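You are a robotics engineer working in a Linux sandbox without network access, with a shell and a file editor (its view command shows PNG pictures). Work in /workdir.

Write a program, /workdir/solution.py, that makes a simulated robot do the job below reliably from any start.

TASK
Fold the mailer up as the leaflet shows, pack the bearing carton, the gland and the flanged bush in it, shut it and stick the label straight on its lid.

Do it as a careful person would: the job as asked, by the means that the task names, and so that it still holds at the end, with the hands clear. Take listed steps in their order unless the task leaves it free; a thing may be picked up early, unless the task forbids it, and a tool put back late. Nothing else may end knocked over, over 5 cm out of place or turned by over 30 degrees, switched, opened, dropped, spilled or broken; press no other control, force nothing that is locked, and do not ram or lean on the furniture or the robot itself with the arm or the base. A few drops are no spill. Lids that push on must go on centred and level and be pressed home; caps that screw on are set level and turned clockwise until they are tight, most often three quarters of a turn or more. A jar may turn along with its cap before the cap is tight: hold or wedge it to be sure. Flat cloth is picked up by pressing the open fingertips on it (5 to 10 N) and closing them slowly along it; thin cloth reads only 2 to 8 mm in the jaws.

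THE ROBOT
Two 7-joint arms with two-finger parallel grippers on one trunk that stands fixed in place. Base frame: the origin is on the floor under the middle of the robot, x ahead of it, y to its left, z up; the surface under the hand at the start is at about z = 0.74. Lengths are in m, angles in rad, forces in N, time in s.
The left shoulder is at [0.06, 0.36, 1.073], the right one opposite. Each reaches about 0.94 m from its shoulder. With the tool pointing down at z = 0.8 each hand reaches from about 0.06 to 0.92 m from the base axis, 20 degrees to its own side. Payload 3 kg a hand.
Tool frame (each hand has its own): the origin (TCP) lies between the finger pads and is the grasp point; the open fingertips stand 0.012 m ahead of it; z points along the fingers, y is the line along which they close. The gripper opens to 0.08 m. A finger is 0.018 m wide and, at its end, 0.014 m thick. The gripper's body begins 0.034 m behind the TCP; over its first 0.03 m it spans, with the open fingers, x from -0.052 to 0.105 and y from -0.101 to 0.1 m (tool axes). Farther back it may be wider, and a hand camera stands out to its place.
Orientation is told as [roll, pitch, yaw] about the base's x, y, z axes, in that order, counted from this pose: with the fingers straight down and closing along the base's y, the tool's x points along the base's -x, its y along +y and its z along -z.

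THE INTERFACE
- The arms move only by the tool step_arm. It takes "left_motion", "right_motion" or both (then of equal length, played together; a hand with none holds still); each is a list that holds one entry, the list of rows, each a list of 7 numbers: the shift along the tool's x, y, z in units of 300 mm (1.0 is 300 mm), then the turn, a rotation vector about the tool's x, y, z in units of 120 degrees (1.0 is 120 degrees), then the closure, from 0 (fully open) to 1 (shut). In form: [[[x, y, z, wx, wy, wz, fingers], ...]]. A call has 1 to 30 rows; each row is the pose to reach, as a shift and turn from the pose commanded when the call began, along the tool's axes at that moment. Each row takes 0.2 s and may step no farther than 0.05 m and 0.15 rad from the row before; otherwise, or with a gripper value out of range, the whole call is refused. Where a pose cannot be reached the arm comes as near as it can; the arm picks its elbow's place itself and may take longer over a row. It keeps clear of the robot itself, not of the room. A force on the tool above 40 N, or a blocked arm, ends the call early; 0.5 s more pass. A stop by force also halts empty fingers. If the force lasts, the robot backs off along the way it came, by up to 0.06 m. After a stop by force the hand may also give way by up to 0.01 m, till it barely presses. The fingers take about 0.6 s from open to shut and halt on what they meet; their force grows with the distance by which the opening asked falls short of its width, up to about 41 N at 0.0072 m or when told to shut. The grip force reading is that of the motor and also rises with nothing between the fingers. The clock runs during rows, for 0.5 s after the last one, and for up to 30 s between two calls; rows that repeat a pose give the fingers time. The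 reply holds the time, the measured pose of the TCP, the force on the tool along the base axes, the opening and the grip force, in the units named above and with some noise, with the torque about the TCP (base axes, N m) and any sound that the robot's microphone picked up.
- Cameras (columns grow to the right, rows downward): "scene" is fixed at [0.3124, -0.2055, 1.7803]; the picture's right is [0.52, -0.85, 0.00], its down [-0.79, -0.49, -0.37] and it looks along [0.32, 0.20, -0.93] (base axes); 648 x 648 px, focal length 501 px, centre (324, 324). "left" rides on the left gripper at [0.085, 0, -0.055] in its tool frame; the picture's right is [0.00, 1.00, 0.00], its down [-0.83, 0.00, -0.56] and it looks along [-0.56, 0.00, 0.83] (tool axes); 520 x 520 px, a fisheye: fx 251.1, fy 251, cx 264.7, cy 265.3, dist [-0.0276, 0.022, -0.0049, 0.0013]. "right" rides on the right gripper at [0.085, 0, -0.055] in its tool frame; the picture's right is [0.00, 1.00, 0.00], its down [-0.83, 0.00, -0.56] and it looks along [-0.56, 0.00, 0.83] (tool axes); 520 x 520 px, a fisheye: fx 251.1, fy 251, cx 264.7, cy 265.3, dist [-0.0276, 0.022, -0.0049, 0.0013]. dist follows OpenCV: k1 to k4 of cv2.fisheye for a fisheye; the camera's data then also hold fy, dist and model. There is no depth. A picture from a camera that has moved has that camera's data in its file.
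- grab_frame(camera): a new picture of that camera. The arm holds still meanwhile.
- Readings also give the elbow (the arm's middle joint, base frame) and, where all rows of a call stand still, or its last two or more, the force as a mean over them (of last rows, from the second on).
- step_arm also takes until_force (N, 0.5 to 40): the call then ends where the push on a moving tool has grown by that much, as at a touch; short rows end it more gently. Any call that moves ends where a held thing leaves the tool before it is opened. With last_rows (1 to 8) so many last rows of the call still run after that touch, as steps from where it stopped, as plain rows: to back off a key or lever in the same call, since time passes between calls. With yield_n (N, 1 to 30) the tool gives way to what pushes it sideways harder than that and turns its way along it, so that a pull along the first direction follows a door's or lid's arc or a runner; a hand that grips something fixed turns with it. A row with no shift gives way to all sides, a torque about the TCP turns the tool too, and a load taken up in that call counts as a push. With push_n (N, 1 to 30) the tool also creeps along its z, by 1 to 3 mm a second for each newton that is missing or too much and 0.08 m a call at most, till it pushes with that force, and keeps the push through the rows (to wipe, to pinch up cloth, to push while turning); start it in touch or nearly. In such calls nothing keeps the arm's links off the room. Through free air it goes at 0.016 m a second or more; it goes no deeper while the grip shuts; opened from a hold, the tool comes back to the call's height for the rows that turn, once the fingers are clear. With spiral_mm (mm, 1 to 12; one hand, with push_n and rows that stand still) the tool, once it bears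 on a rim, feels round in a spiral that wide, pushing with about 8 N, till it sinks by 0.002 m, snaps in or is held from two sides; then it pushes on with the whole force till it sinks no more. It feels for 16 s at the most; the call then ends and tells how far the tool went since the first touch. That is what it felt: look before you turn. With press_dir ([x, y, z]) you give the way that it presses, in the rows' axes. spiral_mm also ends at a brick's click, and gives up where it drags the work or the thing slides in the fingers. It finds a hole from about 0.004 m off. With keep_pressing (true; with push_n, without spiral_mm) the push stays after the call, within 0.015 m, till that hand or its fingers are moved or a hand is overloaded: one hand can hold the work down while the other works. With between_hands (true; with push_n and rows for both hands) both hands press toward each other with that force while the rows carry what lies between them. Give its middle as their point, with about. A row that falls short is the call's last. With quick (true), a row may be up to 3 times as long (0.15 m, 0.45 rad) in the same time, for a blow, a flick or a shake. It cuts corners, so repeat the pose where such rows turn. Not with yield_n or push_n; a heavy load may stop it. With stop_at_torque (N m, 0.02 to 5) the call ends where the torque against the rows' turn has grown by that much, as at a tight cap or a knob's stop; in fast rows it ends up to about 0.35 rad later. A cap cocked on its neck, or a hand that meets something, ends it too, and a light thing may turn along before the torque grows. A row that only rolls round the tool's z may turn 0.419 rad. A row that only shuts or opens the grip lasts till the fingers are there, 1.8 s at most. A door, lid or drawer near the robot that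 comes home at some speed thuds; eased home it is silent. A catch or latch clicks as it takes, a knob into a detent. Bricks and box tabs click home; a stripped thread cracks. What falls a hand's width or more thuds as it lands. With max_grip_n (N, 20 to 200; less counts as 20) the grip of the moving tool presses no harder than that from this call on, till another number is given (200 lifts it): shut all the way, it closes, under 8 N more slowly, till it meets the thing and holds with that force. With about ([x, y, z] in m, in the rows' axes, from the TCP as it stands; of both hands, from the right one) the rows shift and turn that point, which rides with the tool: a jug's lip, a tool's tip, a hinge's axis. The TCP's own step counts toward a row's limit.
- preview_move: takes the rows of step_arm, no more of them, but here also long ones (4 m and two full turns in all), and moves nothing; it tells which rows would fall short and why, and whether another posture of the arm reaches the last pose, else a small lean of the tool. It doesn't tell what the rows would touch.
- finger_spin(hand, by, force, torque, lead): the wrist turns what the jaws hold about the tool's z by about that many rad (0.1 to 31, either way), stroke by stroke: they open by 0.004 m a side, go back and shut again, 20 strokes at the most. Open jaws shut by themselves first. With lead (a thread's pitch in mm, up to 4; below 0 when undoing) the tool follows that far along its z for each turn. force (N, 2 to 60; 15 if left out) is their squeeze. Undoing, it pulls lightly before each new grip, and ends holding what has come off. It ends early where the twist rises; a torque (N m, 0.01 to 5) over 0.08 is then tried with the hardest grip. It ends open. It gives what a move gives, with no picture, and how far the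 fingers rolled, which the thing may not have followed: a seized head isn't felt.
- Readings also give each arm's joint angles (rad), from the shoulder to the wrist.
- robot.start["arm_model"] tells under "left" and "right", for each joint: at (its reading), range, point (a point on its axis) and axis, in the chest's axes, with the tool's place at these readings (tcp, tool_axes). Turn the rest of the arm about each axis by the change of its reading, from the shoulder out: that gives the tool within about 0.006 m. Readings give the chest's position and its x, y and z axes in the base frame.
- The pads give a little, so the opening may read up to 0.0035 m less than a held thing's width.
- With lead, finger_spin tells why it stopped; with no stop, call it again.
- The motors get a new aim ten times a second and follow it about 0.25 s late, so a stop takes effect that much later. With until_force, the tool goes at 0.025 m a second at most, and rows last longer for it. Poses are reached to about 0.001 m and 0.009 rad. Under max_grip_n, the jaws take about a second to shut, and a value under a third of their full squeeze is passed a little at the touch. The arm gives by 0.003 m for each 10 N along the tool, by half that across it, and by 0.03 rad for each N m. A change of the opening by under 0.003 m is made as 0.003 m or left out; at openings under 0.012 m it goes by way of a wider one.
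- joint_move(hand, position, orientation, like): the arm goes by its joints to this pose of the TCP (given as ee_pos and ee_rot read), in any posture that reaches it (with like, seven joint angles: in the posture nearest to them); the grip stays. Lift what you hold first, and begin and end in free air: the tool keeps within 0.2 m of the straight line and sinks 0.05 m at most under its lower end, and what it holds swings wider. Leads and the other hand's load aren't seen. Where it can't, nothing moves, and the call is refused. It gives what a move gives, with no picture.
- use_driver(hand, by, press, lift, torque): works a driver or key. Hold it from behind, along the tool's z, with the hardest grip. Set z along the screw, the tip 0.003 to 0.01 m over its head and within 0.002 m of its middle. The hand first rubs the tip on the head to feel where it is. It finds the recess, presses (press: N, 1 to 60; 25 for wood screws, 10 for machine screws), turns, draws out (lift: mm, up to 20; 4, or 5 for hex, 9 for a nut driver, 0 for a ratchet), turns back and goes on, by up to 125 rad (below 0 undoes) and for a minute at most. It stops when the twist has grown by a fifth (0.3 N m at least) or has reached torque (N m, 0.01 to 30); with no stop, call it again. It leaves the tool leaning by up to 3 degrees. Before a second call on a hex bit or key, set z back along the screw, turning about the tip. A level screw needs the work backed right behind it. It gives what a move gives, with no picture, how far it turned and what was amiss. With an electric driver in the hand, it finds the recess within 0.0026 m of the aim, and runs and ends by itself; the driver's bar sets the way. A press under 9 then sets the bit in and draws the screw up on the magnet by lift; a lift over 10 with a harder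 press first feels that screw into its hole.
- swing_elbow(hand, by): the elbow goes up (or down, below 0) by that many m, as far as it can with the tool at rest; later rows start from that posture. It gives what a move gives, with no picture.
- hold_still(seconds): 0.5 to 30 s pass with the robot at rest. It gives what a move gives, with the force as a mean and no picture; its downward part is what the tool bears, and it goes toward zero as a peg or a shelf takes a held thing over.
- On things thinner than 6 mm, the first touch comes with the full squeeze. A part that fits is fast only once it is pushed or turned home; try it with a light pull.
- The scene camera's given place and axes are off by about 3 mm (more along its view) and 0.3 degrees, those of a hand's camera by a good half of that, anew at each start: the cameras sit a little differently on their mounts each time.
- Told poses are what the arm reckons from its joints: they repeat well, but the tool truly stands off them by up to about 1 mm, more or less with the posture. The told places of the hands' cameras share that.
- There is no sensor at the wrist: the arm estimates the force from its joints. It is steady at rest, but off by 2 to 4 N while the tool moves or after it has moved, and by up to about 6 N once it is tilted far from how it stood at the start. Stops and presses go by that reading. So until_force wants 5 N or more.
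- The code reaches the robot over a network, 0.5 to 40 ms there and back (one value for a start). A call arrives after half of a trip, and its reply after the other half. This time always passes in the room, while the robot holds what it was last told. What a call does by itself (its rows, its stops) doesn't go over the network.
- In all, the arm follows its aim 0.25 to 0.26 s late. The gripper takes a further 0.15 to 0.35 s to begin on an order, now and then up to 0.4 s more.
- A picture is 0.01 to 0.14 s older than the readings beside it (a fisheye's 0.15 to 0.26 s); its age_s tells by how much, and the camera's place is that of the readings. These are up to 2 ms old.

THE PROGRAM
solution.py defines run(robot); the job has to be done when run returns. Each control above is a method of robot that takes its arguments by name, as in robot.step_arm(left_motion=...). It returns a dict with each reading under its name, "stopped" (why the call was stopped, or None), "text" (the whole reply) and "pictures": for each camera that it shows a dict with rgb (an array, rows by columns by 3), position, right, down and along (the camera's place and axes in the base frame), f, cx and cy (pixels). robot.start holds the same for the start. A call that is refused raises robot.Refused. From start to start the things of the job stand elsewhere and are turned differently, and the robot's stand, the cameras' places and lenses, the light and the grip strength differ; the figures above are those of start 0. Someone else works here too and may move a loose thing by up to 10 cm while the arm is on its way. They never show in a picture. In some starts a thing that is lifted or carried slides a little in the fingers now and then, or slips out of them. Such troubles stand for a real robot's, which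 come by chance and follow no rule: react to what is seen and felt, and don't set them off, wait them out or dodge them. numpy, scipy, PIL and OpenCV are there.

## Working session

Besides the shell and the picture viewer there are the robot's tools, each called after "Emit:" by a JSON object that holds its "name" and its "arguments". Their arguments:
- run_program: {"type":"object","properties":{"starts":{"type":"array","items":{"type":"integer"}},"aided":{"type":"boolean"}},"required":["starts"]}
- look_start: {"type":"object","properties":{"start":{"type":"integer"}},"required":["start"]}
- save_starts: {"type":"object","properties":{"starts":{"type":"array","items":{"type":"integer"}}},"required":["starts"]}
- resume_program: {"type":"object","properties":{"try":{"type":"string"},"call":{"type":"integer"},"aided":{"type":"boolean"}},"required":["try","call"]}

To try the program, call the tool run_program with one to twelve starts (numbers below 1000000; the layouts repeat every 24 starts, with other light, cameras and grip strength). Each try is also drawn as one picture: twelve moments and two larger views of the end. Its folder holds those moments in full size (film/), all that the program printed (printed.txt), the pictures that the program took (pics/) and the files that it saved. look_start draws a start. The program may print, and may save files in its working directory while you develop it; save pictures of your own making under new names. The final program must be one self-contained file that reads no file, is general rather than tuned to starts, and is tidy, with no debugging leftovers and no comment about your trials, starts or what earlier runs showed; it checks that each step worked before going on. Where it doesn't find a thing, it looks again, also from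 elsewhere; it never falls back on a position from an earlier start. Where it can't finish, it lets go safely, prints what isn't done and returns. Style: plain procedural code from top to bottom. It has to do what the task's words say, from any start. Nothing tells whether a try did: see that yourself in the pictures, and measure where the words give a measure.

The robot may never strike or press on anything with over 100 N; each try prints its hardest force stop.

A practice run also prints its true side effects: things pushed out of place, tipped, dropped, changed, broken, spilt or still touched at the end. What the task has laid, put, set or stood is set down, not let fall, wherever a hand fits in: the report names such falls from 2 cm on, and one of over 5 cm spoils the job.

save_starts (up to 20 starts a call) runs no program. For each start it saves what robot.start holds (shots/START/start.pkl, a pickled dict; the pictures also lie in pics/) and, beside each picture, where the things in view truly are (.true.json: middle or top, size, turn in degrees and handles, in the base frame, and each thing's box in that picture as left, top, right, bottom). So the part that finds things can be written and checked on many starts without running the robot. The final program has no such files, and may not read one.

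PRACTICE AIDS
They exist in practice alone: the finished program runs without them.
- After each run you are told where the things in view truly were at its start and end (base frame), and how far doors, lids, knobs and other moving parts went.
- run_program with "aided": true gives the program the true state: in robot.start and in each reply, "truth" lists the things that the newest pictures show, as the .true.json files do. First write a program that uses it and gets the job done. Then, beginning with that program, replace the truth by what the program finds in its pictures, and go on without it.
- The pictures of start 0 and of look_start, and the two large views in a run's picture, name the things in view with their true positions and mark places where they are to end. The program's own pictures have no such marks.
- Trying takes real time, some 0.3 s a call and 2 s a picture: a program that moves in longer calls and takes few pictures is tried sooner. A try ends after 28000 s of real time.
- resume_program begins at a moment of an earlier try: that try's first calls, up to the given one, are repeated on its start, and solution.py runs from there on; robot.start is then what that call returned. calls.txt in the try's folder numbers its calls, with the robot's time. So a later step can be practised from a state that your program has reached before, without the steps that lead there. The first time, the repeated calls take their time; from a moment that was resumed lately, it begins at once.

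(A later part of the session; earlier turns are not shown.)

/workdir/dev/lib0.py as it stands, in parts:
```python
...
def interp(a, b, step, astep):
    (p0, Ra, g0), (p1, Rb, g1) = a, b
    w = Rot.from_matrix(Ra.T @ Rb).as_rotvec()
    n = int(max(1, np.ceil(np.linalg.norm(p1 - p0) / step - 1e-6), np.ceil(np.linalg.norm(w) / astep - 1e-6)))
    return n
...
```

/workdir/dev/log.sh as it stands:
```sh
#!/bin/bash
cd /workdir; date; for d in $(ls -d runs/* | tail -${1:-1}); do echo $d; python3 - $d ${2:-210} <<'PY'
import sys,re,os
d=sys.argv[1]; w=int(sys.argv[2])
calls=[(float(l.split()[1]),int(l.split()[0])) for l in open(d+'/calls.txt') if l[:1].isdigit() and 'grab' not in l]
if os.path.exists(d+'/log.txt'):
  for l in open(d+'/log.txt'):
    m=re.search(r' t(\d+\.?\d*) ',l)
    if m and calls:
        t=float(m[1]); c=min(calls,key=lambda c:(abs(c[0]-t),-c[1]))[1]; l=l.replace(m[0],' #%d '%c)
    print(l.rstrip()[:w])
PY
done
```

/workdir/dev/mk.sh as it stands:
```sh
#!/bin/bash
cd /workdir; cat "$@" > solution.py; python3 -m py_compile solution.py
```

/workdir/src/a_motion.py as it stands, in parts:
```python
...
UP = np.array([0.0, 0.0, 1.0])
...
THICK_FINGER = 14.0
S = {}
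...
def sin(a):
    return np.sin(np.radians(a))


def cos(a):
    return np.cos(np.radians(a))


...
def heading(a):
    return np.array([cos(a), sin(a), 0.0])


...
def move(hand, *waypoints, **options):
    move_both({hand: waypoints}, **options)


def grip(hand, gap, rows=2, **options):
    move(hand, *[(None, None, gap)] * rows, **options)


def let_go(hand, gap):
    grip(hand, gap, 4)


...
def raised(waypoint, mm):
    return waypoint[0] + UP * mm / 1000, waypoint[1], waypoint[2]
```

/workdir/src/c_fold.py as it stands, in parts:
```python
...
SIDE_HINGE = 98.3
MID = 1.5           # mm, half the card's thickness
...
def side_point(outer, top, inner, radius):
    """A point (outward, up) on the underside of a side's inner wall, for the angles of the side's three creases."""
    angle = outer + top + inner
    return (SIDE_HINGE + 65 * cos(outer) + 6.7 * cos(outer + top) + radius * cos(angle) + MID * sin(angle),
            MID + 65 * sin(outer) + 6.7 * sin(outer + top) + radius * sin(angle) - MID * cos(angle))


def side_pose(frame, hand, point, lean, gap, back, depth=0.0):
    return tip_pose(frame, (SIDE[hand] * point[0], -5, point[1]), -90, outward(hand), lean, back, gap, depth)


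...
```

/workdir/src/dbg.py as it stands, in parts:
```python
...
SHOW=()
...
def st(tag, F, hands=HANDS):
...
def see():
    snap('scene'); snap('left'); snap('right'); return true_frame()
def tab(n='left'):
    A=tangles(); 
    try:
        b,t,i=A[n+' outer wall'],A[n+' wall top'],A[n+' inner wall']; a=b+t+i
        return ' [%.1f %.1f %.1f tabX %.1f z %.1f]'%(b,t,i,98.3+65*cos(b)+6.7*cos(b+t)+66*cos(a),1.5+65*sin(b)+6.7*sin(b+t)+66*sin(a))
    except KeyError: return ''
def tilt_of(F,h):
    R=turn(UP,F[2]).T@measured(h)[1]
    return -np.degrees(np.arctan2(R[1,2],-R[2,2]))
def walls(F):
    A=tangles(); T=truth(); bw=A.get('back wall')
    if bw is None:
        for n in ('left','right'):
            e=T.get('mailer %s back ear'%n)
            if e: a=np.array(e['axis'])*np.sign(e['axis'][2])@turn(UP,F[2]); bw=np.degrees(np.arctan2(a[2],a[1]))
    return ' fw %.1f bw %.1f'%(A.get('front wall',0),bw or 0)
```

```bash
cd /workdir && dev/log.sh 1 250
```

```text
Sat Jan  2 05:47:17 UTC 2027
runs/073_start4
start [88.9 74.7 91.1 tabX 75.7 z 4.7] tilt 2.63 fw 91.3 bw 88.3 #169 L(-91.1 -2.3 40.2) F(-5 -1 3) g20.0 R(75.9 -58.4 35.1) F(4 1 13) g2.7 M(0.0 0.0 0.0)
centred [89.3 73.6 97.4 tabX 81.6 z 3.4] tilt 2.52 fw 91.3 bw 87.8 #171 L(-95.4 -5.0 39.8) F(4 -0 1) g19.5 R(74.8 -58.7 34.9) F(4 0 23) g2.7 M(-1.5 -1.1 0.5)
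z25 [89.4 72.9 99.6 tabX 83.3 z 3.2] tilt 2.44 fw 91.3 bw 87.6 #172 L(-96.3 -5.1 37.6) F(1 0 5) g19.5 R(74.6 -58.7 34.9) F(2 -1 14) g2.7 M(-1.7 -1.1 0.4)
z23 [89.4 72.4 100.4 tabX 83.7 z 3.2] tilt 2.44 fw 91.3 bw 87.6 #173 L(-96.3 -4.7 35.6) F(2 -1 6) g19.5 R(74.4 -58.8 34.8) F(4 -0 13) g2.7 M(-1.9 -1.1 0.4)
z21 [89.4 72.5 100.4 tabX 83.8 z 3.2] tilt 2.44 fw 91.3 bw 87.6 #174 L(-96.3 -4.6 35.5) F(2 -2 10) g19.5 R(74.4 -58.8 34.8) F(0 1 14) g2.7 M(-1.9 -1.1 0.4)
g16 [89.4 72.3 101.1 tabX 84.3 z 3.1] tilt 2.33 fw 91.3 bw 87.6 #175 L(-95.6 -4.4 35.6) F(3 -2 10) g17.0 R(74.1 -58.8 35.0) F(-0 2 10) g2.7 M(-2.2 -1.1 0.5)
g13 [89.5 71.7 102.1 tabX 84.8 z 3.1] tilt 2.33 fw 91.3 bw 87.6 #176 L(-95.5 -4.4 35.6) F(2 -1 10) g15.5 R(74.1 -58.8 35.0) F(-0 2 10) g2.7 M(-2.3 -1.1 0.5)
squeezed [89.7 70.1 105.4 tabX 86.8 z 3.0] tilt 2.44 fw 91.3 bw 87.6 #177 L(-96.2 -4.4 35.9) F(1 -2 11) g13.8 R(74.1 -58.8 35.0) F(-0 -0 12) g2.7 M(-2.2 -1.1 0.5)
z18 [89.8 69.5 107.5 tabX 88.6 z 3.0] tilt 2.33 fw 91.3 bw 87.6 #178 L(-96.7 -4.4 36.0) F(-0 -4 19) g12.5 R(74.1 -58.8 35.0) F(1 -0 14) g2.7 M(-2.2 -1.1 0.5)
z15 [89.8 69.5 108.4 tabX 89.6 z 2.9] tilt 2.33 fw 91.3 bw 87.6 #179 L(-97.0 -4.8 35.8) F(-2 -7 30) g12.0 R(74.1 -58.8 35.0) F(-0 1 12) g2.7 M(-2.2 -1.1 0.5)
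g13 [89.9 68.1 110.0 tabX 89.9 z 3.0] tilt 2.46 fw 91.3 bw 87.6 #180 L(-97.4 -5.3 36.3) F(-2 -3 -0) g13.0 R(74.3 -58.7 35.0) F(1 2 11) g2.7 M(-2.3 -1.1 0.5)
z15 [89.9 68.2 110.0 tabX 90.0 z 3.0] tilt 2.35 fw 91.3 bw 87.7 #181 L(-97.5 -5.3 36.2) F(-2 -3 -0) g13.0 R(74.2 -58.7 35.0) F(1 3 12) g2.7 M(-2.3 -1.1 0.5)
z13 [89.9 69.9 108.2 tabX 89.8 z 2.9] tilt 2.35 fw 91.3 bw 87.7 #182 L(-97.1 -5.2 35.8) F(-5 -9 33) g13.0 R(74.2 -58.7 34.9) F(1 4 12) g2.7 M(-2.3 -1.1 0.5)
open [88.8 64.5 97.7 tabX 72.2 z 7.1] tilt 2.46 fw 91.3 bw 87.7 #184 L(-96.2 -4.8 37.3) F(-1 -2 1) g36.2 R(74.4 -58.7 34.9) F(1 3 14) g2.7 M(-2.2 -1.1 0.5)
end [51.2 42.7 64.7 tabX 77.1 z 82.9] tilt 2.26 fw 91.5 bw 87.7 #189 L(-95.0 -2.9 116.8) F(-2 -1 -1) g36.2 R(76.0 -57.9 34.9) F(1 3 14) g2.7 M(0.0 0.0 0.0) lbe=89 lfe=88
```

```bash
cd /workdir && for r in 029 030; do echo == $r; grep -v '  off' runs/${r}_start4/log.txt | tail -22 | cut -c1-170; done; sed -n '/^def run/,$p' runs/030_start4/solution.py | head -70; sed -n '/^def run/,$p' runs/031_start4/solution.py | head -40; head -3 runs/031_start4/calls.txt; grep -i -m3 'resum' runs/031_start4/*.txt
```

```text
== 029
pinch R [188.   15.4  85.3] F [ 0.7 -0.7  1.4] g2.7 M [0.0, 0.7, 0.1] [36.8, 7.5, 7.4, 90.3, 93.7] []
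beta R [141.   15.5  74.7] F [1.4 0.6 2.7] g2.7 M [-0.1, 0.2, 0.3] [20.6, 14.8, 81.5, 90.2, 93.7] []
rest R [205.4  14.8 142.2] F [ 0.6  1.2 -3.4] g39.8 M [-0.4, 0.1, 0.2] [16.7, 3.8, 41.8, 90.3, 93.7] []
up R [165.7  15.3  90.5] F [ 1.3  1.  -0.9] g54.8 M [-0.1, -0.0, 0.2] [43.5, 11.0, 73.3, 90.4, 93.7] []
up R [102.4  15.6  85.6] F [3.7 1.6 0.6] g54.8 M [-0.3, -0.1, 0.1] [82.9, 11.2, 74.6, 90.4, 93.7] []
a185 g45 R [81.5 15.3 76.7] F [3.  2.1 2.1] g44.7 M [-0.2, -0.1, 0.1] [90.5, 13.6, 81.3, 90.4, 93.7] []
a200 g43 R [80.7 14.5 67.3] F [1.  1.7 0.5] g45.0 M [-0.2, -0.1, 0.1] [90.4, 13.5, 95.7, 90.4, 93.7] []
a215 g40 R [81.8 16.  59.1] F [0.9 2.2 1.9] g40.0 M [-0.2, -0.1, 0.1] [90.4, 13.3, 110.3, 90.4, 93.7] []
a230 g34 R [84.3 15.  50.9] F [3.1 1.9 1.4] g34.3 M [-0.4, -0.1, 0.1] [89.7, 12.3, 125.8, 90.4, 93.7] []
a245 g26 R [88.2 15.6 46.1] F [-0.2  0.   0.2] g24.5 M [-0.2, -0.1, 0.1] [90.4, 13.2, 139.3, 90.4, 90.0] []
STOPPED stopped in row 1 (right hand): the held thing left the tool; the commanded pose is now the measured one
a260 g17 R [92.7 15.  41.3] F [-2.8  0.  -0.5] g17.5 M [0.4, -0.3, -0.1] [90.4, 38.6, 128.7, 90.4, 90.1] ['stopped in row 1 (right hand): the held thing left the tool; th
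a270 g10 R [94.8 15.1 39.6] F [-3.5  1.9  0.8] g12.0 M [0.9, -0.4, -0.3] [90.5, 47.8, 126.5, 90.5, 90.2] []
squeeze R [95.6 15.6 39.3] F [-1.2  2.9 -0.6] g8.8 M [0.3, -0.3, -0.1] [90.5, 55.7, 123.6, 90.5, 89.9] []
down3 R [95.6 15.7 38.8] F [0.2 1.7 4.3] g8.8 M [0.4, -0.3, -0.1] [90.5, 56.5, 122.9, 90.5, 89.9] []
down6 R [95.5 15.8 38.8] F [ 0.2 -1.3 12. ] g8.8 M [0.4, -0.3, -0.1] [90.5, 57.1, 122.3, 90.5, 89.9] []
down9 R [95.5 15.8 38.7] F [ 1.6 -4.1 19.3] g9.0 M [0.3, -0.2, -0.0] [90.4, 57.8, 121.7, 90.5, 89.9] []
open R [ 96.   15.8 110.8] F [ 0.8  2.  -0.7] g40.0 M [0.1, -0.1, -0.0] [51.5, 28.7, 74.7, 90.3, 89.1] []
free R [ 95.8  15.9 110.6] F [ 0.6  1.4 -0.8] g40.0 M [0.0, 0.3, -0.2] [51.5, 28.7, 74.6, 76.8, 89.1] []
== 030
start R [84.  14.6 47. ] F [0.1 2.5 2.8] g36.2 M [0.0, 0.0, 0.0] [89.8, 98.9, 39.1, 90.4, 92.8] []
lean R [88.1 14.8 38.8] F [-1.2  2.5  1.8] g28.3 M [0.1, -0.2, -0.0] [89.9, 99.0, 60.9, 90.4, 92.5] []
g24 R [89.  15.  38.9] F [-2.8  2.4 -0.6] g25.7 M [0.5, -0.0, -0.1] [89.1, 97.8, 63.6, 90.4, 89.5] []
g18 R [92.3 14.8 40.3] F [-1.   0.3  2.6] g19.8 M [1.5, -0.1, -0.3] [90.0, 78.1, 90.3, 90.2, 91.1] []
STOPPED stopped in row 2 (right hand): the held thing left the tool; the commanded pose is now the measured one
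g12 R [96.2 15.2 40.7] F [1.3 2.2 4.5] g10.5 M [0.9, 0.1, -0.0] [90.4, 73.9, 106.3, 90.1, 89.9] []
l-4 R [96.5 15.  41.1] F [0.6 2.  1.9] g9.7 M [1.1, -0.1, -0.2] [90.4, 70.9, 109.2, 90.1, 89.9] []
l-1 R [96.  15.1 41. ] F [4.1 5.1 0.2] g9.0 M [0.4, -0.1, 0.0] [90.3, 68.0, 112.0, 90.1, 89.9] []
l2 R [96.  15.4 41.1] F [3.  4.4 0.7] g9.0 M [0.3, 0.1, 0.0] [90.2, 65.3, 114.6, 90.1, 89.7] []
l0 R [95.5 15.4 41. ] F [4.5 1.7 1.3] g9.0 M [0.2, 0.2, 0.0] [90.3, 66.6, 113.3, 90.1, 89.9] []
open14 R [94.4 15.1 41.2] F [-0.1  1.2  0.8] g15.0 M [1.1, 0.2, -0.1] [89.5, 73.2, 99.2, 90.1, 90.7] []
open20 R [93.9 14.9 40.4] F [-0.5  1.8 -1.7] g20.0 M [1.0, 0.2, -0.1] [89.1, 73.2, 95.8, 90.1, 89.5] []
open40 R [93.8 14.9 40.5] F [-0.1  2.3 -1.7] g40.0 M [0.9, 0.2, -0.1] [88.2, 71.8, 84.4, 90.1, 89.4] []
up R [ 93.6  14.8 120.7] F [ 2.8  1.8 -2.6] g40.0 M [1.0, 0.2, -0.1] [51.7, 53.4, 62.8, 90.1, 89.1] []
free R [ 93.5  14.9 120.3] F [ 2.2  1.1 -2.3] g40.0 M [1.0, 0.0, -0.1] [51.2, 53.3, 61.8, 78.8, 89.1] []
def run(robot):
    init(robot)
    try: main(robot)
    except Abort: print('ABORT'); snap('scene','abort')
def rpy(r, p, y):
    return Rot.from_euler('xyz', [r, p, y]).as_matrix() @ R0
def deg(r, p, y):
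    return rpy(*np.radians([r, p, y]))
def to_rpy(R):
    return Rot.from_matrix(R @ R0.T).as_euler('xyz')
def look_R(z, x_hint):
    z = np.array(z, float); z /= np.linalg.norm(z)
    x = np.array(x_hint, float); x -= z * (x @ z); x /= np.linalg.norm(x)
    return np.column_stack([x, np.cross(z, x), z])
def measured(h):
    r = S['last']
    return np.array(r[h + '_ee_pos']), rpy(*r[h + '_ee_rot'])
def init(robot):
    S['robot'] = robot; S['last'] = robot.start; S['cmd'] = {}; S['grip'] = {}; S['n'] = 0
    for h in ('left', 'right'):
        S['cmd'][h] = measured(h); S['grip'][h] = float(np.clip(1 - robot.start[h + '_finger_gap'] / 0.08, 0, 1))
def note(r):
    for k, v in r.items():
        if k != 'pictures': S['last'] = {**S['last'], k: v}
def interp(a, b, step, astep):
    (p0, Ra, g0), (p1, Rb, g1) = a, b
    w = Rot.from_matrix(Ra.T @ Rb).as_rotvec()
    n = int(max(1, np.ceil(np.linalg.norm(p1 - p0) / step - 1e-6), np.ceil(np.linalg.norm(w) / astep - 1e-6)))
    return n
def play(paths, step=0.04, astep=0.13, **kw):
    """paths: hand -> list of (p, R, g); equal lengths"""
    hands = list(paths)
    cur = {h: (*S['cmd'][h], S['grip'][h]) for h in hands}
    rows = {h: [] for h in hands}
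    for i in range(len(paths[hands[0]])):
        nxt = {}
        for h in hands:
            p, R, g = paths[h][i]
            nxt[h] = (cur[h][0] if p is None else np.array(p, float), cur[h][1] if R is None else R, cur[h][2] if g is None else g)
        n = max(interp(cur[h], nxt[h], step, astep) for h in hands)
        for h in hands:
            w = Rot.from_matrix(cur[h][1].T @ nxt[h][1]).as_rotvec()
            for k in range(1, n + 1):
                t = k / n
                rows[h].append((cur[h][0] + t * (nxt[h][0] - cur[h][0]), cur[h][1] @ Rot.from_rotvec(w * t).as_matrix(), cur[h][2] + t * (nxt[h][2] - cur[h][2])))
        cur = nxt
    N = len(rows[hands[0]]); i = 0
    while i < N:
        j = min(N, i + 30)
        for h in hands:
            for k in range(i, j):
                if Rot.from_matrix(S['cmd'][h][1].T @ rows[h][k][1]).magnitude() > 2.0 or np.abs(S['cmd'][h][1].T @ (rows[h][k][0] - S['cmd'][h][0])).max() > 0.29:
                    j = min(j, k); break
        args = {}
        for h in hands:
            p0, Ra = S['cmd'][h]
            args[h + '_motion'] = [[[*map(float, Ra.T @ (p - p0) / 0.3), *map(float, Rot.from_matrix(Ra.T @ R).as_rotvec() / np.radians(120)), float(g)] for p, R, g in rows[h][i:j]]]
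        r = S['robot'].step_arm(**args, **kw); note(r); S['n'] += 1
        for h in hands:
            S['cmd'][h] = rows[h][j - 1][:2]; S['grip'][h] = rows[h][j - 1][2]
        if 'out of reach' in r['text'] and not r['stopped']:
            print('SHORT', [l[:230] for l in r['text'].split('\n') if 'out of reach' in l])
            for h in hands:
                if h + ' hand out of reach' in r['text']: S['cmd'][h] = measured(h)
            raise Abort()
        if r['stopped']:
            if 'until_force' not in kw: print('STOPPED', r['stopped'])
            for h in (hands if 'until_force' in kw and 'limit' not in r['stopped'] else ('left','right')): S['cmd'][h] = measured(h)
            return r
        for h in hands:
def run(robot):
    init(robot)
    try: main(robot)
    except Abort: print('ABORT'); snap('scene','abort')
def rpy(r, p, y):
    return Rot.from_euler('xyz', [r, p, y]).as_matrix() @ R0
def deg(r, p, y):
    return rpy(*np.radians([r, p, y]))
def to_rpy(R):
    return Rot.from_matrix(R @ R0.T).as_euler('xyz')
def look_R(z, x_hint):
    z = np.array(z, float); z /= np.linalg.norm(z)
    x = np.array(x_hint, float); x -= z * (x @ z); x /= np.linalg.norm(x)
    return np.column_stack([x, np.cross(z, x), z])
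def measured(h):
    r = S['last']
    return np.array(r[h + '_ee_pos']), rpy(*r[h + '_ee_rot'])
def init(robot):
    S['robot'] = robot; S['last'] = robot.start; S['cmd'] = {}; S['grip'] = {}; S['n'] = 0
    for h in ('left', 'right'):
        S['cmd'][h] = measured(h); S['grip'][h] = float(np.clip(1 - robot.start[h + '_finger_gap'] / 0.08, 0, 1))
def note(r):
    for k, v in r.items():
        if k != 'pictures': S['last'] = {**S['last'], k: v}
def interp(a, b, step, astep):
    (p0, Ra, g0), (p1, Rb, g1) = a, b
    w = Rot.from_matrix(Ra.T @ Rb).as_rotvec()
    n = int(max(1, np.ceil(np.linalg.norm(p1 - p0) / step - 1e-6), np.ceil(np.linalg.norm(w) / astep - 1e-6)))
    return n
def play(paths, step=0.04, astep=0.13, **kw):
    """paths: hand -> list of (p, R, g); equal lengths"""
    hands = list(paths)
    cur = {h: (*S['cmd'][h], S['grip'][h]) for h in hands}
    rows = {h: [] for h in hands}
    for i in range(len(paths[hands[0]])):
        nxt = {}
        for h in hands:
            p, R, g = paths[h][i]
            nxt[h] = (cur[h][0] if p is None else np.array(p, float), cur[h][1] if R is None else R, cur[h][2] if g is None else g)
        n = max(interp(cur[h], nxt[h], step, astep) for h in hands)
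1 2.9 s step_arm
2 4.2 s step_arm
3 5.2 s hold_still
```

```bash
cd /workdir && for r in 027 028; do echo == $r; grep -v '  off' runs/${r}_start4/log.txt | tail -24 | cut -c1-150; done; sed -n '/^def main/,$p' runs/028_start4/solution.py | head -50; for r in 032 033 034 035; do echo == $r; grep -v '  off' runs/${r}_start4/log.txt | tail -8 | cut -c1-150; done
```

```text
== 027
start | L [-53.9, -58.0, 40.8] F[-3.4, -3.2, 10.5] g2.7 | R [195.9, 33.4, 46.8] F[2.0, -0.9, 0.8] g80.0 | M[0.0, 0.0, 0.0] z2 t0 | fw=91 liw=1 low=1 l
b15 | L [-53.7, -58.2, 40.8] F[-2.0, -1.2, 9.3] g2.7 | R [184.5, 15.4, 70.1] F[2.3, 2.8, -2.1] g80.0 | M[0.5, 0.0, -0.1] z2 t0 | fw=90 liw=1 low=1 lwt
b25 | L [-53.6, -58.2, 40.8] F[-4.7, -2.3, 13.0] g2.7 | R [174.0, 15.5, 89.9] F[3.2, 1.5, -3.4] g80.0 | M[0.4, 0.0, -0.1] z2 t0 | fw=90 liw=1 low=1 lw
b40 | L [-53.6, -58.2, 40.8] F[-0.4, 0.3, 6.3] g2.7 | R [150.6, 15.2, 112.5] F[2.4, 2.2, -1.5] g80.0 | M[0.2, 0.3, 0.1] z2 t0 | fw=90 liw=1 low=1 lwt=
b55 | L [-53.6, -58.1, 40.8] F[-2.8, -1.2, 8.1] g2.7 | R [119.2, 15.9, 123.1] F[2.8, 3.1, -3.4] g80.0 | M[0.1, 0.6, 0.2] z2 t0 | fw=90 liw=1 low=1 lwt
b70 | L [-53.6, -58.2, 40.8] F[-1.4, -0.3, 5.2] g2.7 | R [87.7, 15.8, 123.9] F[2.5, 0.9, -2.2] g80.0 | M[0.1, 0.4, 0.2] z2 t0 | fw=90 liw=1 low=1 lwt=
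b84 | L [-53.6, -57.9, 40.8] F[-4.3, -4.2, 7.6] g2.7 | R [57.4, 15.7, 120.0] F[2.3, 2.1, -1.4] g80.0 | M[-0.0, 0.7, 0.2] z2 t0 | fw=90 low=1 lwt=1 rfe
rest | L [-53.6, -57.9, 40.7] F[-1.2, 0.0, 7.0] g2.7 | R [201.4, 15.2, 184.2] F[2.1, 1.2, -1.2] g80.0 | M[0.5, 0.3, -0.1] z2 t0 | fw=90 lbe=1 liw=1 lo
up | L [-54.5, -57.9, 40.6] F[-3.0, -3.4, 8.3] g2.7 | R [126.2, 15.2, 116.2] F[2.6, 2.7, -0.1] g40.0 | M[-1.1, 0.6, 0.4] z2 t0 | fw=90 liw=1 low=1 lwt
a110 g50 | L [-54.5, -57.9, 40.6] F[-3.5, -3.6, 7.8] g2.7 | R [124.9, 15.2, 111.8] F[4.0, 3.7, 0.2] g49.5 | M[-1.1, 0.4, 0.4] z2 t0 | fw=90 liw=1 low=
a130 g50 | L [-54.5, -57.9, 40.6] F[-3.1, -3.2, 7.5] g2.7 | R [111.0, 15.4, 105.0] F[5.1, 0.9, 1.8] g49.5 | M[-1.1, 0.6, 0.4] z2 t0 | fw=90 liw=1 low=
a150 g50 | L [-54.5, -57.9, 40.6] F[-3.2, -3.4, 8.2] g2.7 | R [100.4, 15.5, 93.3] F[2.7, 1.2, 3.6] g49.8 | M[-1.1, 0.6, 0.4] z1 t0 | fw=90 low=1 lwt=1
a170 g50 | L [-54.5, -57.8, 40.6] F[-2.9, -3.3, 7.7] g2.7 | R [79.7, 15.4, 82.4] F[2.1, -0.8, 2.9] g50.0 | M[-1.2, 0.8, 0.5] z1 t0 | fw=90 low=1 lwt=1
a185 g50 | L [-54.4, -57.8, 40.6] F[-2.6, -3.0, 7.6] g2.7 | R [79.4, 15.5, 70.3] F[-0.7, 2.8, 2.9] g50.0 | M[-1.2, 0.9, 0.6] z1 t0 | fw=90 low=1 lwt=1
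a200 g48 | L [-54.2, -57.7, 40.6] F[-3.3, -3.6, 7.9] g2.7 | R [79.5, 15.1, 60.9] F[-0.6, 1.0, 0.2] g47.0 | M[-1.0, 0.8, 0.4] z1 t0 | fw=90 low=1 lwt=1
a215 g43 | L [-54.1, -57.7, 40.6] F[-2.9, -3.0, 7.8] g2.7 | R [81.0, 15.8, 53.4] F[0.4, 2.1, 3.8] g43.2 | M[-0.7, 0.7, 0.4] z1 t0 | fw=90 low=1 lwt=1 
a230 g36 | L [-54.0, -57.8, 40.4] F[-1.5, -2.2, 6.6] g2.7 | R [83.4, 15.9, 46.8] F[-0.1, 2.1, 3.0] g36.2 | M[-0.3, 0.7, 0.2] z1 t0 | fw=90 low=1 lwt=1
a245 g27 | L [-54.1, -57.9, 40.4] F[-1.6, -2.8, 7.8] g2.7 | R [87.2, 15.6, 41.7] F[-1.7, 3.1, 1.0] g27.5 | M[-0.3, 0.3, 0.1] z1 t0 | fw=90 low=1 lwt=1
a260 g17 | L [-53.5, -58.0, 40.4] F[0.1, -2.4, 6.7] g2.7 | R [90.5, 15.6, 40.8] F[-5.5, 0.7, 4.8] g21.3 | M[0.4, 0.1, -0.1] z1 t0 | fw=90 low=1 lwt=1 
a270 g10 | L [-52.6, -58.0, 40.4] F[1.5, -1.6, 7.7] g2.7 | R [91.9, 15.3, 41.3] F[-5.2, -1.3, 5.4] g20.3 | M[1.4, 0.2, -0.1] z1 t0 | fw=90 low=1 lwt=1
squeeze | L [-52.6, -58.0, 40.4] F[1.5, -1.8, 7.8] g2.7 | R [92.0, 15.3, 41.5] F[-6.1, 0.5, 6.4] g20.3 | M[1.3, 0.2, -0.1] z1 t0 | fw=90 low=1 lwt=1 r
open | L [-53.2, -58.0, 40.5] F[-1.2, -0.6, 6.1] g2.7 | R [94.7, 15.4, 117.8] F[-1.2, 2.5, -0.7] g39.8 | M[0.6, 0.0, -0.1] z2 t0 | fw=90 liw=1 low=1 l
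free | L [-53.5, -58.2, 40.4] F[-3.1, -1.7, 1.2] g39.8 | R [94.9, 15.7, 117.7] F[0.2, 2.4, -0.9] g39.8 | M[0.2, 0.3, -0.2] z2 t0 | fw=77 lfe=1 liw=1 l
== 028
pinch R [188.   15.5  85.8] F [-0.  -0.7 -0.3] g2.7 M [0.0, 0.7, 0.1] [36.8, 7.6, 7.5, 90.5, 93.7] []
beta R [141.8  15.5  77.9] F [2.7 2.9 2. ] g2.7 M [-0.1, 0.8, 0.1] [22.3, 14.8, 77.6, 90.3, 93.7] []
SHORT ['right hand out of reach, approached as far as the arm can: row 9 (row 9: the arm would meet the other arm; short by 0.009 m and 0.035 rad)']
ABORT
def main(robot):
    snap('right','a0'); snap('scene','s0'); setM(); S['grip']['left']=1; Y=15
    p,R=measured('left'); go('left',p+[0,0,0.004],R,1); snap('scene','s0'); setM()
    W=[]
    for bb in (12,20,28,36):
        x,z=side(bb,8,8,61,1.5); W.append(fing(x-19*sd(38),Y,z-19*cd(38),38,80))
    x,z=side(36,8,8,42,1.5)
    play({'right':W+[fing(x,Y,z,38,g) for g in (65,50,35,20,5)]+[grip(36,8,8,Y)]*3},step=0.01); sr('pinch')
    play({'right':[grip(b,8,i,Y) for b,i in ((34,25),(30,45),(25,65),(22,85))]},step=0.012); sr('beta'); snap('right','a1')
    play({'right':[grip(b,4,i,Y) for b,i in ((35,72),(50,62),(65,54),(84,42))]},step=0.012); sr('base')
    x,z=side(50,2,42,41)
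    play({'right':[grip(65,2,42,Y),grip(50,2,42,Y)]+[fing(x+d,Y,z,-4,2*d) for d in (5,12,20,20)]+[fing(x+20,Y,z+60,0,40)]},step=0.015); sr('rest')
    play({'right':[inner(175,Y,150,15,40,14),inner(175,Y,90,15,40,14)]})
    W=[]
    for b,i in ((47,44),(55,58),(65,66),(75,70),(85,70)):
        x,z=side(b,8,i,45,1.5); W.append(inner(x,Y,z,15,55,14))
    play({'right':W},step=0.012); sr('up')
    for a in (185,200,215,230):
        be=a-90; t=max(12,be-90); l=15 if a<=185 else 15*(270-a)/85
        x,z=side(90,t,be-t,40,1.5); g=(100.3-x)/cd(l)
        play({'right':[inner(x,Y,z,l,g,0)]},step=0.008); sr('a%d g%.0f'%(a,g))
    finish(Y)
    play({'left':[(None,None,0.5)]*4}); sr('free')
== 032
g12 R [96.  15.8 41.2] F [0.  1.7 6.2] g14.7 M [3.0, 0.6, 0.0] [90.4, 50.5, 122.9, 79.4, 89.9] []
g20 R [95.9 15.3 40.5] F [-1.2  1.6  1.4] g11.5 M [1.5, 0.5, 0.0] [90.5, 53.9, 124.0, 80.0, 90.1] []
down4 R [96.2 15.3 40. ] F [ 3.4 -0.1 12.3] g10.5 M [1.3, 0.6, -0.0] [90.4, 56.9, 122.4, 80.6, 90.0] []
down8 R [96.3 15.7 39.3] F [ 6.4 -3.2 20.9] g10.5 M [1.2, 0.6, 0.0] [90.4, 57.4, 122.1, 80.9, 90.0] []
down12 R [96.4 16.3 37. ] F [ 7.6 -3.6 26.4] g10.5 M [1.1, 0.6, 0.0] [90.4, 57.3, 122.1, 81.3, 90.0] []
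open R [96.4 16.3 37. ] F [0.6 1.4 2.8] g39.8 M [4.1, 0.3, 0.2] [89.8, 53.0, 106.7, 81.4, 89.5] []
up R [ 95.6  16.  116. ] F [ 0.7  1.1 -2.9] g39.5 M [4.1, 0.3, -1.2] [53.3, 33.2, 72.3, 75.7, 87.3] []
later R [ 96.2  16.5 116.1] F [ 0.4  1.9 -1. ] g39.5 M [4.1, 0.3, -1.2] [53.3, 33.2, 72.2, 75.5, 87.3] []
== 033
a150 | L [-69.8, 115.3, 16.1] F[-4.6, -5.9, 27.3] g0.0 | R [64.3, 24.3, 40.0] F[1.7, -14.7, 16.4] g80.0 | M[-0.0, 0.0, -0.0] z1 t0 | fw=148 rfe=-25 
a155 | L [-69.8, 115.3, 16.1] F[-4.3, -5.2, 27.1] g0.0 | R [64.2, 25.6, 37.9] F[5.2, -18.2, 21.8] g80.0 | M[-0.1, -0.0, -0.0] z1 t0 | fw=151 rfe=-32 
a160 | L [-69.8, 115.3, 16.1] F[-4.6, -5.3, 26.6] g0.0 | R [63.9, 26.8, 35.6] F[6.5, -18.7, 26.6] g80.0 | M[-0.0, 0.0, -0.0] z1 t0 | fw=154 rfe=-42 
a165 | L [-69.8, 115.3, 16.1] F[-4.4, -5.5, 26.9] g0.0 | R [64.0, 28.8, 31.6] F[6.3, -19.2, 24.0] g80.0 | M[-0.1, 0.0, -0.0] z1 t0 | fw=159 rfe=-59 
a170 | L [-69.8, 115.3, 16.1] F[-4.4, -5.2, 26.7] g0.0 | R [64.2, 30.1, 28.0] F[4.8, -15.9, 24.4] g80.0 | M[-0.0, 0.1, 0.0] z1 t0 | fw=163 rfe=-76 
a175 | L [-69.8, 115.3, 16.1] F[-4.0, -4.7, 26.0] g0.0 | R [63.7, 30.4, 26.5] F[7.0, -19.9, 31.2] g80.0 | M[-0.0, 0.1, 0.0] z1 t0 | fw=164 rfe=-79 
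held | L [-69.8, 115.4, 16.1] F[-4.2, -4.4, 26.0] g0.0 | R [63.6, 30.6, 26.5] F[6.5, -19.5, 30.6] g80.0 | M[0.0, 0.2, 0.0] z1 t0 | fw=164 rfe=-79 
rest | L [-69.8, 115.4, 16.1] F[-4.8, -6.3, 28.0] g0.0 | R [63.8, -32.7, 54.5] F[0.7, 5.8, 1.4] g80.0 | M[-0.1, 0.5, -0.0] z2 t0 | fw=98 rfe=-45 
== 034
[{'name': 'label', 'centre': [0.534, -0.365, 0.815], 'size': [0.06, 0.08, 0.0], 'yaw': -95.0, 'tilt': 0, 'foot_top_z': [0.815, 0.816]}, {'name': 'labe
== 035
SHORT ['right hand out of reach, approached as far as the arm can: row 2 (row 2: joint 5 at its end (1 is at the shoulder); short by 0.016 m and 0.0 r
ABORT
```

```bash
cd /workdir && cat > src/t1.py <<'EOF'
def main():
    global SHOW; SHOW=('lbe','lfe')
    hand='left'; holder='right'
    F=see()
    def s(tag): st(tag+tab(hand)+' tilt %.2f'%tilt_of(F,holder)+walls(F),F)
    base=S['aim'][holder]
    def shift(dy,dz=0,g=None,**o): move(holder, *[(base[0]+heading(F[2]+90)*dy/1000+UP*dz/1000,None,g)]*2, step=2, swing=1.5,**o); s('dy %.1f %.1f %s'%(dy,dz,g))
    s('start')
    shift(0,-2,max_grip_n=20)
    for dy in (-3,-6): shift(dy,-2)
    shift(-2,-2)
    shift(-2.5,-3,6)
    for dy in (-2,-3.5,-5,-2): shift(dy,-3)
    F=see()
    def rolling(angle):
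        top = min(angle - 100, 95) if angle < 215 else np.interp(angle, (215, 255), (95, 78))
        lean = np.interp(angle, (185, 255), (15, 0))
        point = side_point(90, top, angle - 90 - top, np.interp(angle, (110, 140, 205, 240), (40, 18, 18, 42)))
        gap = 40 if angle < 175 else (SIDE_HINGE + 2 - point[0]) / cos(lean)
        return side_pose(F, hand, point, lean, gap, gap / 2 + (THICK_FINGER if angle < 180 - lean else 0))
    for angles in ((180,), (190,), (200,), (215,), (230, 240), (250, 255)):
        move(hand, *[rolling(angle) for angle in angles], step=6); s('a%d' % angles[-1])
    def squeezing(z, lean=-7):
        p=side_pose(F, hand, (SIDE_HINGE + MID - (68 - z) * sin(lean), z), lean, 11, -5.5)
        return p[0],p[1],None
    move(hand, squeezing(28), squeezing(28), step=2); s('centred')
    grip(hand, 0, 3, max_grip_n=20); s('squeezed')
    for z in (24,21,18):
        move(hand, squeezing(z), squeezing(z), step=2); s('z%d'%z)
    move(hand, squeezing(26),step=3)
    let_go(hand, 36); s('open')
    move(hand, raised(S['aim'][hand], 80)); F=see(); s('end')
EOF
dev/mk.sh src/a_motion.py src/b_carry.py src/c_fold.py src/dbg.py src/t1.py
```

```text
(no output)
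```

Emit:
{"name": "resume_program", "arguments": {"try": "067_start4", "call": 144, "aided": true}}

```text
start 4: the program ran to its end; ended at 242 s after 38 calls; force stops 0; side effects: sp box front is still touched; sp box right front ear is still touched; sp box right back ear is still touched; picture: runs/074_start4/film.png
truly, at the start (base frame, m): mailer middle [0.451, -0.084, 0.741], turned -91.0 degrees; bearing carton middle [0.571, 0.138, 0.748], turned 106.0 degrees; mailer inside top [0.455, -0.084, 0.743], turned -91.0 degrees; gland middle [0.397, 0.25, 0.748], turned 152.0 degrees; flanged bush middle [0.311, 0.153, 0.749], turned 173.0 degrees; label middle [0.534, -0.365, 0.815], turned -95.0 degrees; mailer right inner wall middle [0.447, -0.286, 0.741], turned to 0.0 degrees (shut 90.0, open 0.0); mailer right wall top middle [0.447, -0.25, 0.741], turned to 0.0 degrees (shut 90.0, open 0.0); label feeder middle [0.576, -0.369, 0.777], turned -95.0 degrees; mailer right outer wall middle [0.448, -0.215, 0.741], turned to -0.0 degrees (shut 90.0, open 0.0); mailer right back ear middle [0.539, -0.207, 0.741], turned to 0.0 degrees (shut 90.0, open 0.0); mailer left lid wing middle [0.636, 0.023, 0.741], turned to 0.0 degrees (shut 90.0, open 0.0); mailer left back ear middle [0.544, 0.036, 0.741], turned to 0.0 degrees (shut 90.0, open 0.0); mailer left inner wall middle [0.456, 0.118, 0.741], turned to 0.0 degrees (shut 90.0, open 0.0); mailer right front ear middle [0.358, -0.203, 0.741], turned to -0.0 degrees (shut 90.0, open 0.0); mailer left wall top middle [0.455, 0.083, 0.741], turned to 0.0 degrees (shut 90.0, open 0.0)
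truly, at the end (base frame, m): mailer middle [0.452, 0.07, 0.742], turned -91.0 degrees; bearing carton middle [0.61, 0.299, 0.748], turned 106.0 degrees; mailer inside top [0.456, 0.07, 0.743], turned -91.0 degrees; gland middle [0.409, 0.42, 0.748], turned 152.0 degrees; flanged bush middle [0.529, 0.38, 0.749], turned 173.0 degrees; label middle [0.534, -0.365, 0.815], turned -95.0 degrees; mailer right front ear middle [0.415, -0.026, 0.775], turned to 87.3 degrees (shut 90.0, open 0.0); mailer left inner wall middle [0.453, 0.178, 0.814], turned to 43.1 degrees (shut 90.0, open 0.0); mailer left lid wing middle [0.51, 0.18, 0.865], turned to 0.9 degrees (shut 90.0, open 0.0); mailer left wall top middle [0.453, 0.207, 0.796], turned to 56.7 degrees (shut 90.0, open 0.0); mailer front wall middle [0.39, 0.07, 0.774], turned to 85.2 degrees (shut 90.0, open 0.0); mailer right outer wall middle [0.451, -0.061, 0.742], turned to 0.5 degrees (shut 90.0, open 0.0); mailer left front ear middle [0.417, 0.166, 0.775], turned to 87.6 degrees (shut 90.0, open 0.0); mailer left back ear middle [0.485, 0.165, 0.773], turned to 89.2 degrees (shut 90.0, open 0.0); mailer left outer wall middle [0.453, 0.188, 0.767], turned to 51.7 degrees (shut 90.0, open 0.0); mailer right back ear middle [0.483, -0.027, 0.772], turned to 86.6 degrees (shut 90.0, open 0.0)
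truly, parts that move: mailer right inner wall turns from 90 (shut) to 0 (open) degrees: 0 at the start, 0 to 0 on the way, 0 at the end; mailer right wall top turns from 90 (shut) to 0 (open) degrees: 0 at the start, 0 to 0 on the way, 0 at the end; mailer right outer wall turns from 90 (shut) to 0 (open) degrees: -0 at the start, -0 to 0.7 on the way, 0.5 at the end; mailer right back ear turns from 90 (shut) to 0 (open) degrees: 0 at the start, 0 to 91.1 on the way, 86.6 at the end; mailer left lid wing turns from 90 (shut) to 0 (open) degrees: 0 at the start, 0 to 0.9 on the way, 0.9 at the end; mailer left back ear turns from 90 (shut) to 0 (open) degrees: 0 at the start, 0 to 90 on the way, 89.2 at the end; mailer left inner wall turns from 90 (shut) to 0 (open) degrees: 0 at the start, 0 to 74.1 on the way, 43.1 at the end; mailer right front ear turns from 90 (shut) to 0 (open) degrees: -0 at the start, -0 to 88.1 on the way, 87.3 at the end
```

```bash
cd /workdir && dev/log.sh 1 250
```

```text
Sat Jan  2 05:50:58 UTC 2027
runs/074_start4
start [90.2 66.5 9.9 tabX 27.7 z 84.4] tilt 3.02 fw 92.3 bw 90.0 #148 L(-97.8 -4.6 81.1) F(-6 -1 4) g39.8 R(76.1 -57.8 35.3) F(5 2 10) g2.7 M(0.0 0.0 0.0) lbe=90 lfe=90
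dy 0.0 -2.0 None [90.2 66.5 9.9 tabX 27.7 z 84.4] tilt 3.02 fw 92.3 bw 90.0 #150 L(-97.8 -4.6 81.1) F(-5 -1 3) g39.8 R(76.1 -57.8 35.3) F(5 1 15) g3.0 M(0.0 0.0 0.0) lbe=90 lfe=90
dy -3.0 -2.0 None [90.2 66.7 10.0 tabX 27.6 z 84.1] tilt 2.95 fw 92.2 bw 90.0 #151 L(-97.8 -4.7 81.0) F(-5 -1 4) g39.8 R(76.1 -58.0 35.3) F(4 8 12) g3.0 M(0.0 -0.1 -0.1) lbe=90 lfe=90
dy -6.0 -2.0 None [90.2 66.9 10.1 tabX 27.5 z 83.7] tilt 2.70 fw 92.1 bw 89.4 #152 L(-97.4 -5.1 80.9) F(-4 -3 4) g40.0 R(75.6 -60.0 35.3) F(3 10 10) g3.0 M(0.2 -1.5 -0.5) lbe=90 lfe=90
dy -2.0 -2.0 None [90.1 67.0 10.0 tabX 27.7 z 83.8] tilt 2.70 fw 92.1 bw 89.4 #153 L(-97.5 -5.2 80.7) F(-4 -2 4) g40.0 R(75.6 -60.2 35.2) F(4 -1 15) g3.0 M(0.3 -1.6 -0.5) lbe=90 lfe=90
dy -2.5 -3.0 6 [90.1 67.2 9.8 tabX 27.7 z 83.8] tilt 2.19 fw 91.9 bw 89.4 #154 L(-97.5 -5.2 80.7) F(-4 -2 4) g40.0 R(75.5 -59.7 34.2) F(5 -2 14) g5.7 M(0.3 -1.6 -0.5) lbe=90 lfe=90
dy -2.0 -3.0 None [90.1 67.2 9.8 tabX 27.7 z 83.8] tilt 2.19 fw 91.9 bw 89.4 #155 L(-97.5 -5.2 80.7) F(-4 -2 4) g40.0 R(75.5 -59.7 34.2) F(5 -2 14) g5.7 M(0.3 -1.6 -0.5) lbe=90 lfe=90
dy -3.5 -3.0 None [90.1 67.3 9.8 tabX 27.6 z 83.7] tilt 2.33 fw 91.7 bw 89.4 #156 L(-97.6 -5.2 80.7) F(-4 -2 4) g40.0 R(75.5 -60.2 34.2) F(5 1 13) g5.7 M(0.2 -1.7 -0.5) lbe=90 lfe=90
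dy -5.0 -3.0 None [90.4 67.4 9.1 tabX 27.4 z 84.0] tilt 2.62 fw 90.5 bw 91.1 #157 L(-97.3 -5.2 80.8) F(-3 -2 4) g40.0 R(75.4 -61.7 34.4) F(4 -1 14) g5.7 M(0.2 -1.7 -0.5) lbe=90 lfe=90
dy -2.0 -3.0 None [90.4 68.0 8.6 tabX 27.3 z 83.8] tilt 2.45 fw 88.3 bw 90.0 #158 L(-97.3 -5.1 80.7) F(-3 -1 4) g40.0 R(75.8 -60.3 34.4) F(5 -5 16) g6.3 M(0.1 -1.5 -0.4) lbe=90 lfe=90
a180 [90.3 78.9 8.1 tabX 25.5 z 70.9] tilt 2.53 fw 88.4 bw 90.0 #164 L(-89.9 -4.9 78.0) F(-3 0 3) g27.5 R(76.1 -58.1 34.4) F(5 -4 16) g6.5 M(-0.0 0.0 0.0) lbe=90 lfe=90
a190 [90.4 87.6 8.0 tabX 25.5 z 59.8] tilt 2.53 fw 88.4 bw 90.0 #165 L(-89.5 -4.8 74.3) F(-4 -1 6) g27.5 R(76.0 -58.1 34.4) F(5 -5 17) g6.5 M(-0.1 0.0 0.0) lbe=90 lfe=90
a200 [90.4 95.7 8.0 tabX 27.2 z 49.7] tilt 2.53 fw 88.4 bw 90.0 #166 L(-89.2 -5.1 71.8) F(-1 -1 6) g27.2 R(76.0 -58.0 34.4) F(4 -4 16) g6.5 M(-0.1 0.1 0.1) lbe=90 lfe=90
a215 [90.4 99.7 18.9 tabX 33.5 z 33.3] tilt 2.53 fw 88.4 bw 90.0 #167 L(-87.0 -4.6 64.5) F(-1 -0 7) g30.5 R(76.0 -58.0 34.4) F(4 -4 16) g6.5 M(-0.1 0.1 0.1) lbe=90 lfe=90
a240 [90.3 99.4 47.7 tabX 55.8 z 9.8] tilt 2.53 fw 88.4 bw 90.0 #168 L(-85.4 -4.6 43.2) F(-1 0 6) g31.0 R(75.8 -57.9 34.5) F(4 -4 16) g6.3 M(-0.3 0.5 -0.1) lbe=90 lfe=90
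a255 [90.2 98.9 60.6 tabX 68.6 z 3.5] tilt 2.53 fw 88.5 bw 90.0 #169 L(-89.4 -4.8 40.4) F(1 -0 4) g23.0 R(75.2 -57.8 34.3) F(3 -2 15) g5.7 M(-0.7 0.9 0.0) lbe=90 lfe=90
centred [89.1 97.1 64.6 tabX 71.0 z 3.4] tilt 2.53 fw 85.8 bw 90.0 #170 L(-94.2 -4.1 42.1) F(7 0 4) g24.0 R(74.3 -58.3 33.9) F(-2 1 13) g6.0 M(-4.7 2.1 0.2) lbe=90 lfe=89
squeezed [89.1 95.2 67.0 tabX 71.5 z 3.5] tilt 2.53 fw 85.4 bw 90.6 #171 L(-94.5 -4.1 42.1) F(6 -1 6) g23.5 R(74.3 -58.6 33.8) F(-2 0 13) g6.0 M(-4.8 2.0 0.2) lbe=90 lfe=89
z24 [89.1 94.8 67.6 tabX 71.7 z 3.4] tilt 2.53 fw 85.3 bw 90.6 #172 L(-94.5 -4.1 42.1) F(7 -3 17) g23.2 R(74.3 -58.7 33.8) F(-2 1 12) g6.0 M(-4.8 2.1 0.2) lbe=90 lfe=89
z21 [89.1 94.5 68.0 tabX 71.8 z 3.4] tilt 2.53 fw 85.2 bw 90.6 #173 L(-94.6 -4.1 42.1) F(5 -5 26) g23.2 R(74.4 -58.7 33.8) F(-2 1 12) g6.0 M(-4.9 2.1 0.2) lbe=90 lfe=89
z18 [89.2 94.0 68.7 tabX 72.0 z 3.4] tilt 2.53 fw 85.1 bw 90.6 #174 L(-94.9 -3.6 41.0) F(3 -7 32) g23.2 R(74.4 -58.8 33.8) F(-2 1 12) g6.0 M(-4.9 2.1 0.2) lbe=90 lfe=89
open [88.4 81.0 74.1 tabX 64.1 z 8.6] tilt 2.50 fw 85.2 bw 90.6 #176 L(-94.7 -3.6 42.3) F(-2 -2 2) g36.5 R(74.4 -58.4 33.8) F(-1 -2 13) g6.0 M(-4.9 2.3 0.3) lbe=90 lfe=89
end [51.7 56.7 43.1 tabX 78.5 z 90.4] tilt 2.47 fw 85.2 bw 90.6 #181 L(-92.6 -7.9 117.4) F(-2 -1 -1) g36.5 R(79.1 -61.2 33.8) F(-0 -1 13) g6.0 M(0.0 0.0 0.0) lbe=89 lfe=88
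```

```bash
cd /workdir && cat > src/t1.py <<'EOF'
def main():
    global SHOW; SHOW=('lbe','lfe')
    hand='left'; holder='right'
    F=see()
    def s(tag): st(tag+tab(hand)+' tilt %.2f'%tilt_of(F,holder)+walls(F),F)
    def rolling(angle):
        top = min(angle - 98, 98)
        lean = np.interp(angle, (185, 245), (15, -4))
        point = side_point(90, top, angle - 90 - top, np.interp(angle, (110, 140, 205, 240), (40, 18, 18, 46)))
        gap = 40 if angle < 175 else (SIDE_HINGE + 2 - point[0] + max(0, (point[1] - 66) * sin(lean))) / cos(lean)
        return side_pose(F, hand, point, lean, gap, gap / 2 + (THICK_FINGER if angle < 180 - lean else 0))
    def squeezing(x, z, lean=-7, gap=None):
        width=max(11,(SIDE_HINGE + MID - x)*cos(lean) - (67 - z) * sin(lean))
        return side_pose(F, hand, (x, z), lean, width if gap is None else gap, width/2)
    s('start')
    move(hand, *[rolling(a) for a in (180,190,200,215,230,240,247)], squeezing(80,24), squeezing(85,27), squeezing(89,29), squeezing(92,30), *[squeezing(93,30,gap=0)]*3, step=7, max_grip_n=200); s('closed')
    grip(hand, 0, 3, max_grip_n=20); s('squeezed')
    for z in (26,23,20):
        move(hand, *[squeezing(93,z,gap=0)]*2, step=2); s('z%d'%z)
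    move(hand, squeezing(93,28,gap=0),step=3)
    let_go(hand, 36); s('open')
    move(hand, raised(S['aim'][hand], 80)); F=see(); s('end')
EOF
dev/mk.sh src/a_motion.py src/b_carry.py src/c_fold.py src/dbg.py src/t1.py
```

```text
(no output)
```

Emit:
{"name": "resume_program", "arguments": {"try": "074_start4", "call": 158, "aided": true}}

```text
start 4: the program ran to its end; ended at 236 s after 18 calls; force stops 0; side effects: sp box front is still touched; sp box right back ear is still touched; picture: runs/075_start4/film.png
truly, at the start (base frame, m): mailer middle [0.451, -0.084, 0.741], turned -91.0 degrees; bearing carton middle [0.571, 0.138, 0.748], turned 106.0 degrees; mailer inside top [0.455, -0.084, 0.743], turned -91.0 degrees; gland middle [0.397, 0.25, 0.748], turned 152.0 degrees; flanged bush middle [0.311, 0.153, 0.749], turned 173.0 degrees; label middle [0.534, -0.365, 0.815], turned -95.0 degrees; mailer right inner wall middle [0.447, -0.286, 0.741], turned to 0.0 degrees (shut 90.0, open 0.0); mailer right wall top middle [0.447, -0.25, 0.741], turned to 0.0 degrees (shut 90.0, open 0.0); label feeder middle [0.576, -0.369, 0.777], turned -95.0 degrees; mailer right outer wall middle [0.448, -0.215, 0.741], turned to -0.0 degrees (shut 90.0, open 0.0); mailer right back ear middle [0.539, -0.207, 0.741], turned to 0.0 degrees (shut 90.0, open 0.0); mailer left lid wing middle [0.636, 0.023, 0.741], turned to 0.0 degrees (shut 90.0, open 0.0); mailer left back ear middle [0.544, 0.036, 0.741], turned to 0.0 degrees (shut 90.0, open 0.0); mailer left inner wall middle [0.456, 0.118, 0.741], turned to 0.0 degrees (shut 90.0, open 0.0); mailer right front ear middle [0.358, -0.203, 0.741], turned to -0.0 degrees (shut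 90.0, open 0.0); mailer left wall top middle [0.455, 0.083, 0.741], turned to 0.0 degrees (shut 90.0, open 0.0)
truly, at the end (base frame, m): mailer middle [0.45, 0.066, 0.742], turned -90.0 degrees; bearing carton middle [0.61, 0.299, 0.748], turned 106.0 degrees; mailer inside top [0.454, 0.066, 0.743], turned -90.0 degrees; gland middle [0.409, 0.42, 0.748], turned 152.0 degrees; flanged bush middle [0.529, 0.38, 0.749], turned 173.0 degrees; label middle [0.534, -0.365, 0.815], turned -95.0 degrees; mailer right front ear middle [0.416, -0.029, 0.774], turned to 88.0 degrees (shut 90.0, open 0.0); mailer left wall top middle [0.451, 0.161, 0.808], turned to 74.6 degrees (shut 90.0, open 0.0); mailer left lid wing middle [0.508, 0.177, 0.865], turned to 0.9 degrees (shut 90.0, open 0.0); mailer front wall middle [0.39, 0.067, 0.774], turned to 86.8 degrees (shut 90.0, open 0.0); mailer left inner wall middle [0.451, 0.158, 0.776], turned to 104.5 degrees (shut 90.0, open 0.0); mailer left outer wall middle [0.451, 0.165, 0.774], turned to 89.8 degrees (shut 90.0, open 0.0); mailer right outer wall middle [0.45, -0.065, 0.742], turned to 0.8 degrees (shut 90.0, open 0.0); mailer left front ear middle [0.416, 0.162, 0.774], turned to 89.5 degrees (shut 90.0, open 0.0); mailer right back ear middle [0.482, -0.029, 0.772], turned to 90.2 degrees (shut 90.0, open 0.0); mailer right wall top middle [0.45, -0.1, 0.742], turned to 0.4 degrees (shut 90.0, open 0.0)
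truly, parts that move: mailer right inner wall turns from 90 (shut) to 0 (open) degrees: 0 at the start, 0 to 0 on the way, 0 at the end; mailer right wall top turns from 90 (shut) to 0 (open) degrees: 0 at the start, 0 to 0.4 on the way, 0.4 at the end; mailer right outer wall turns from 90 (shut) to 0 (open) degrees: -0 at the start, -0 to 0.9 on the way, 0.8 at the end; mailer right back ear turns from 90 (shut) to 0 (open) degrees: 0 at the start, 0 to 90.8 on the way, 90.2 at the end; mailer left lid wing turns from 90 (shut) to 0 (open) degrees: 0 at the start, 0 to 0.9 on the way, 0.9 at the end; mailer left back ear turns from 90 (shut) to 0 (open) degrees: 0 at the start, 0 to 90 on the way, 89.6 at the end; mailer left inner wall turns from 90 (shut) to 0 (open) degrees: 0 at the start, 0 to 112.4 on the way, 104.5 at the end; mailer right front ear turns from 90 (shut) to 0 (open) degrees: -0 at the start, -0 to 88.1 on the way, 88 at the end
```

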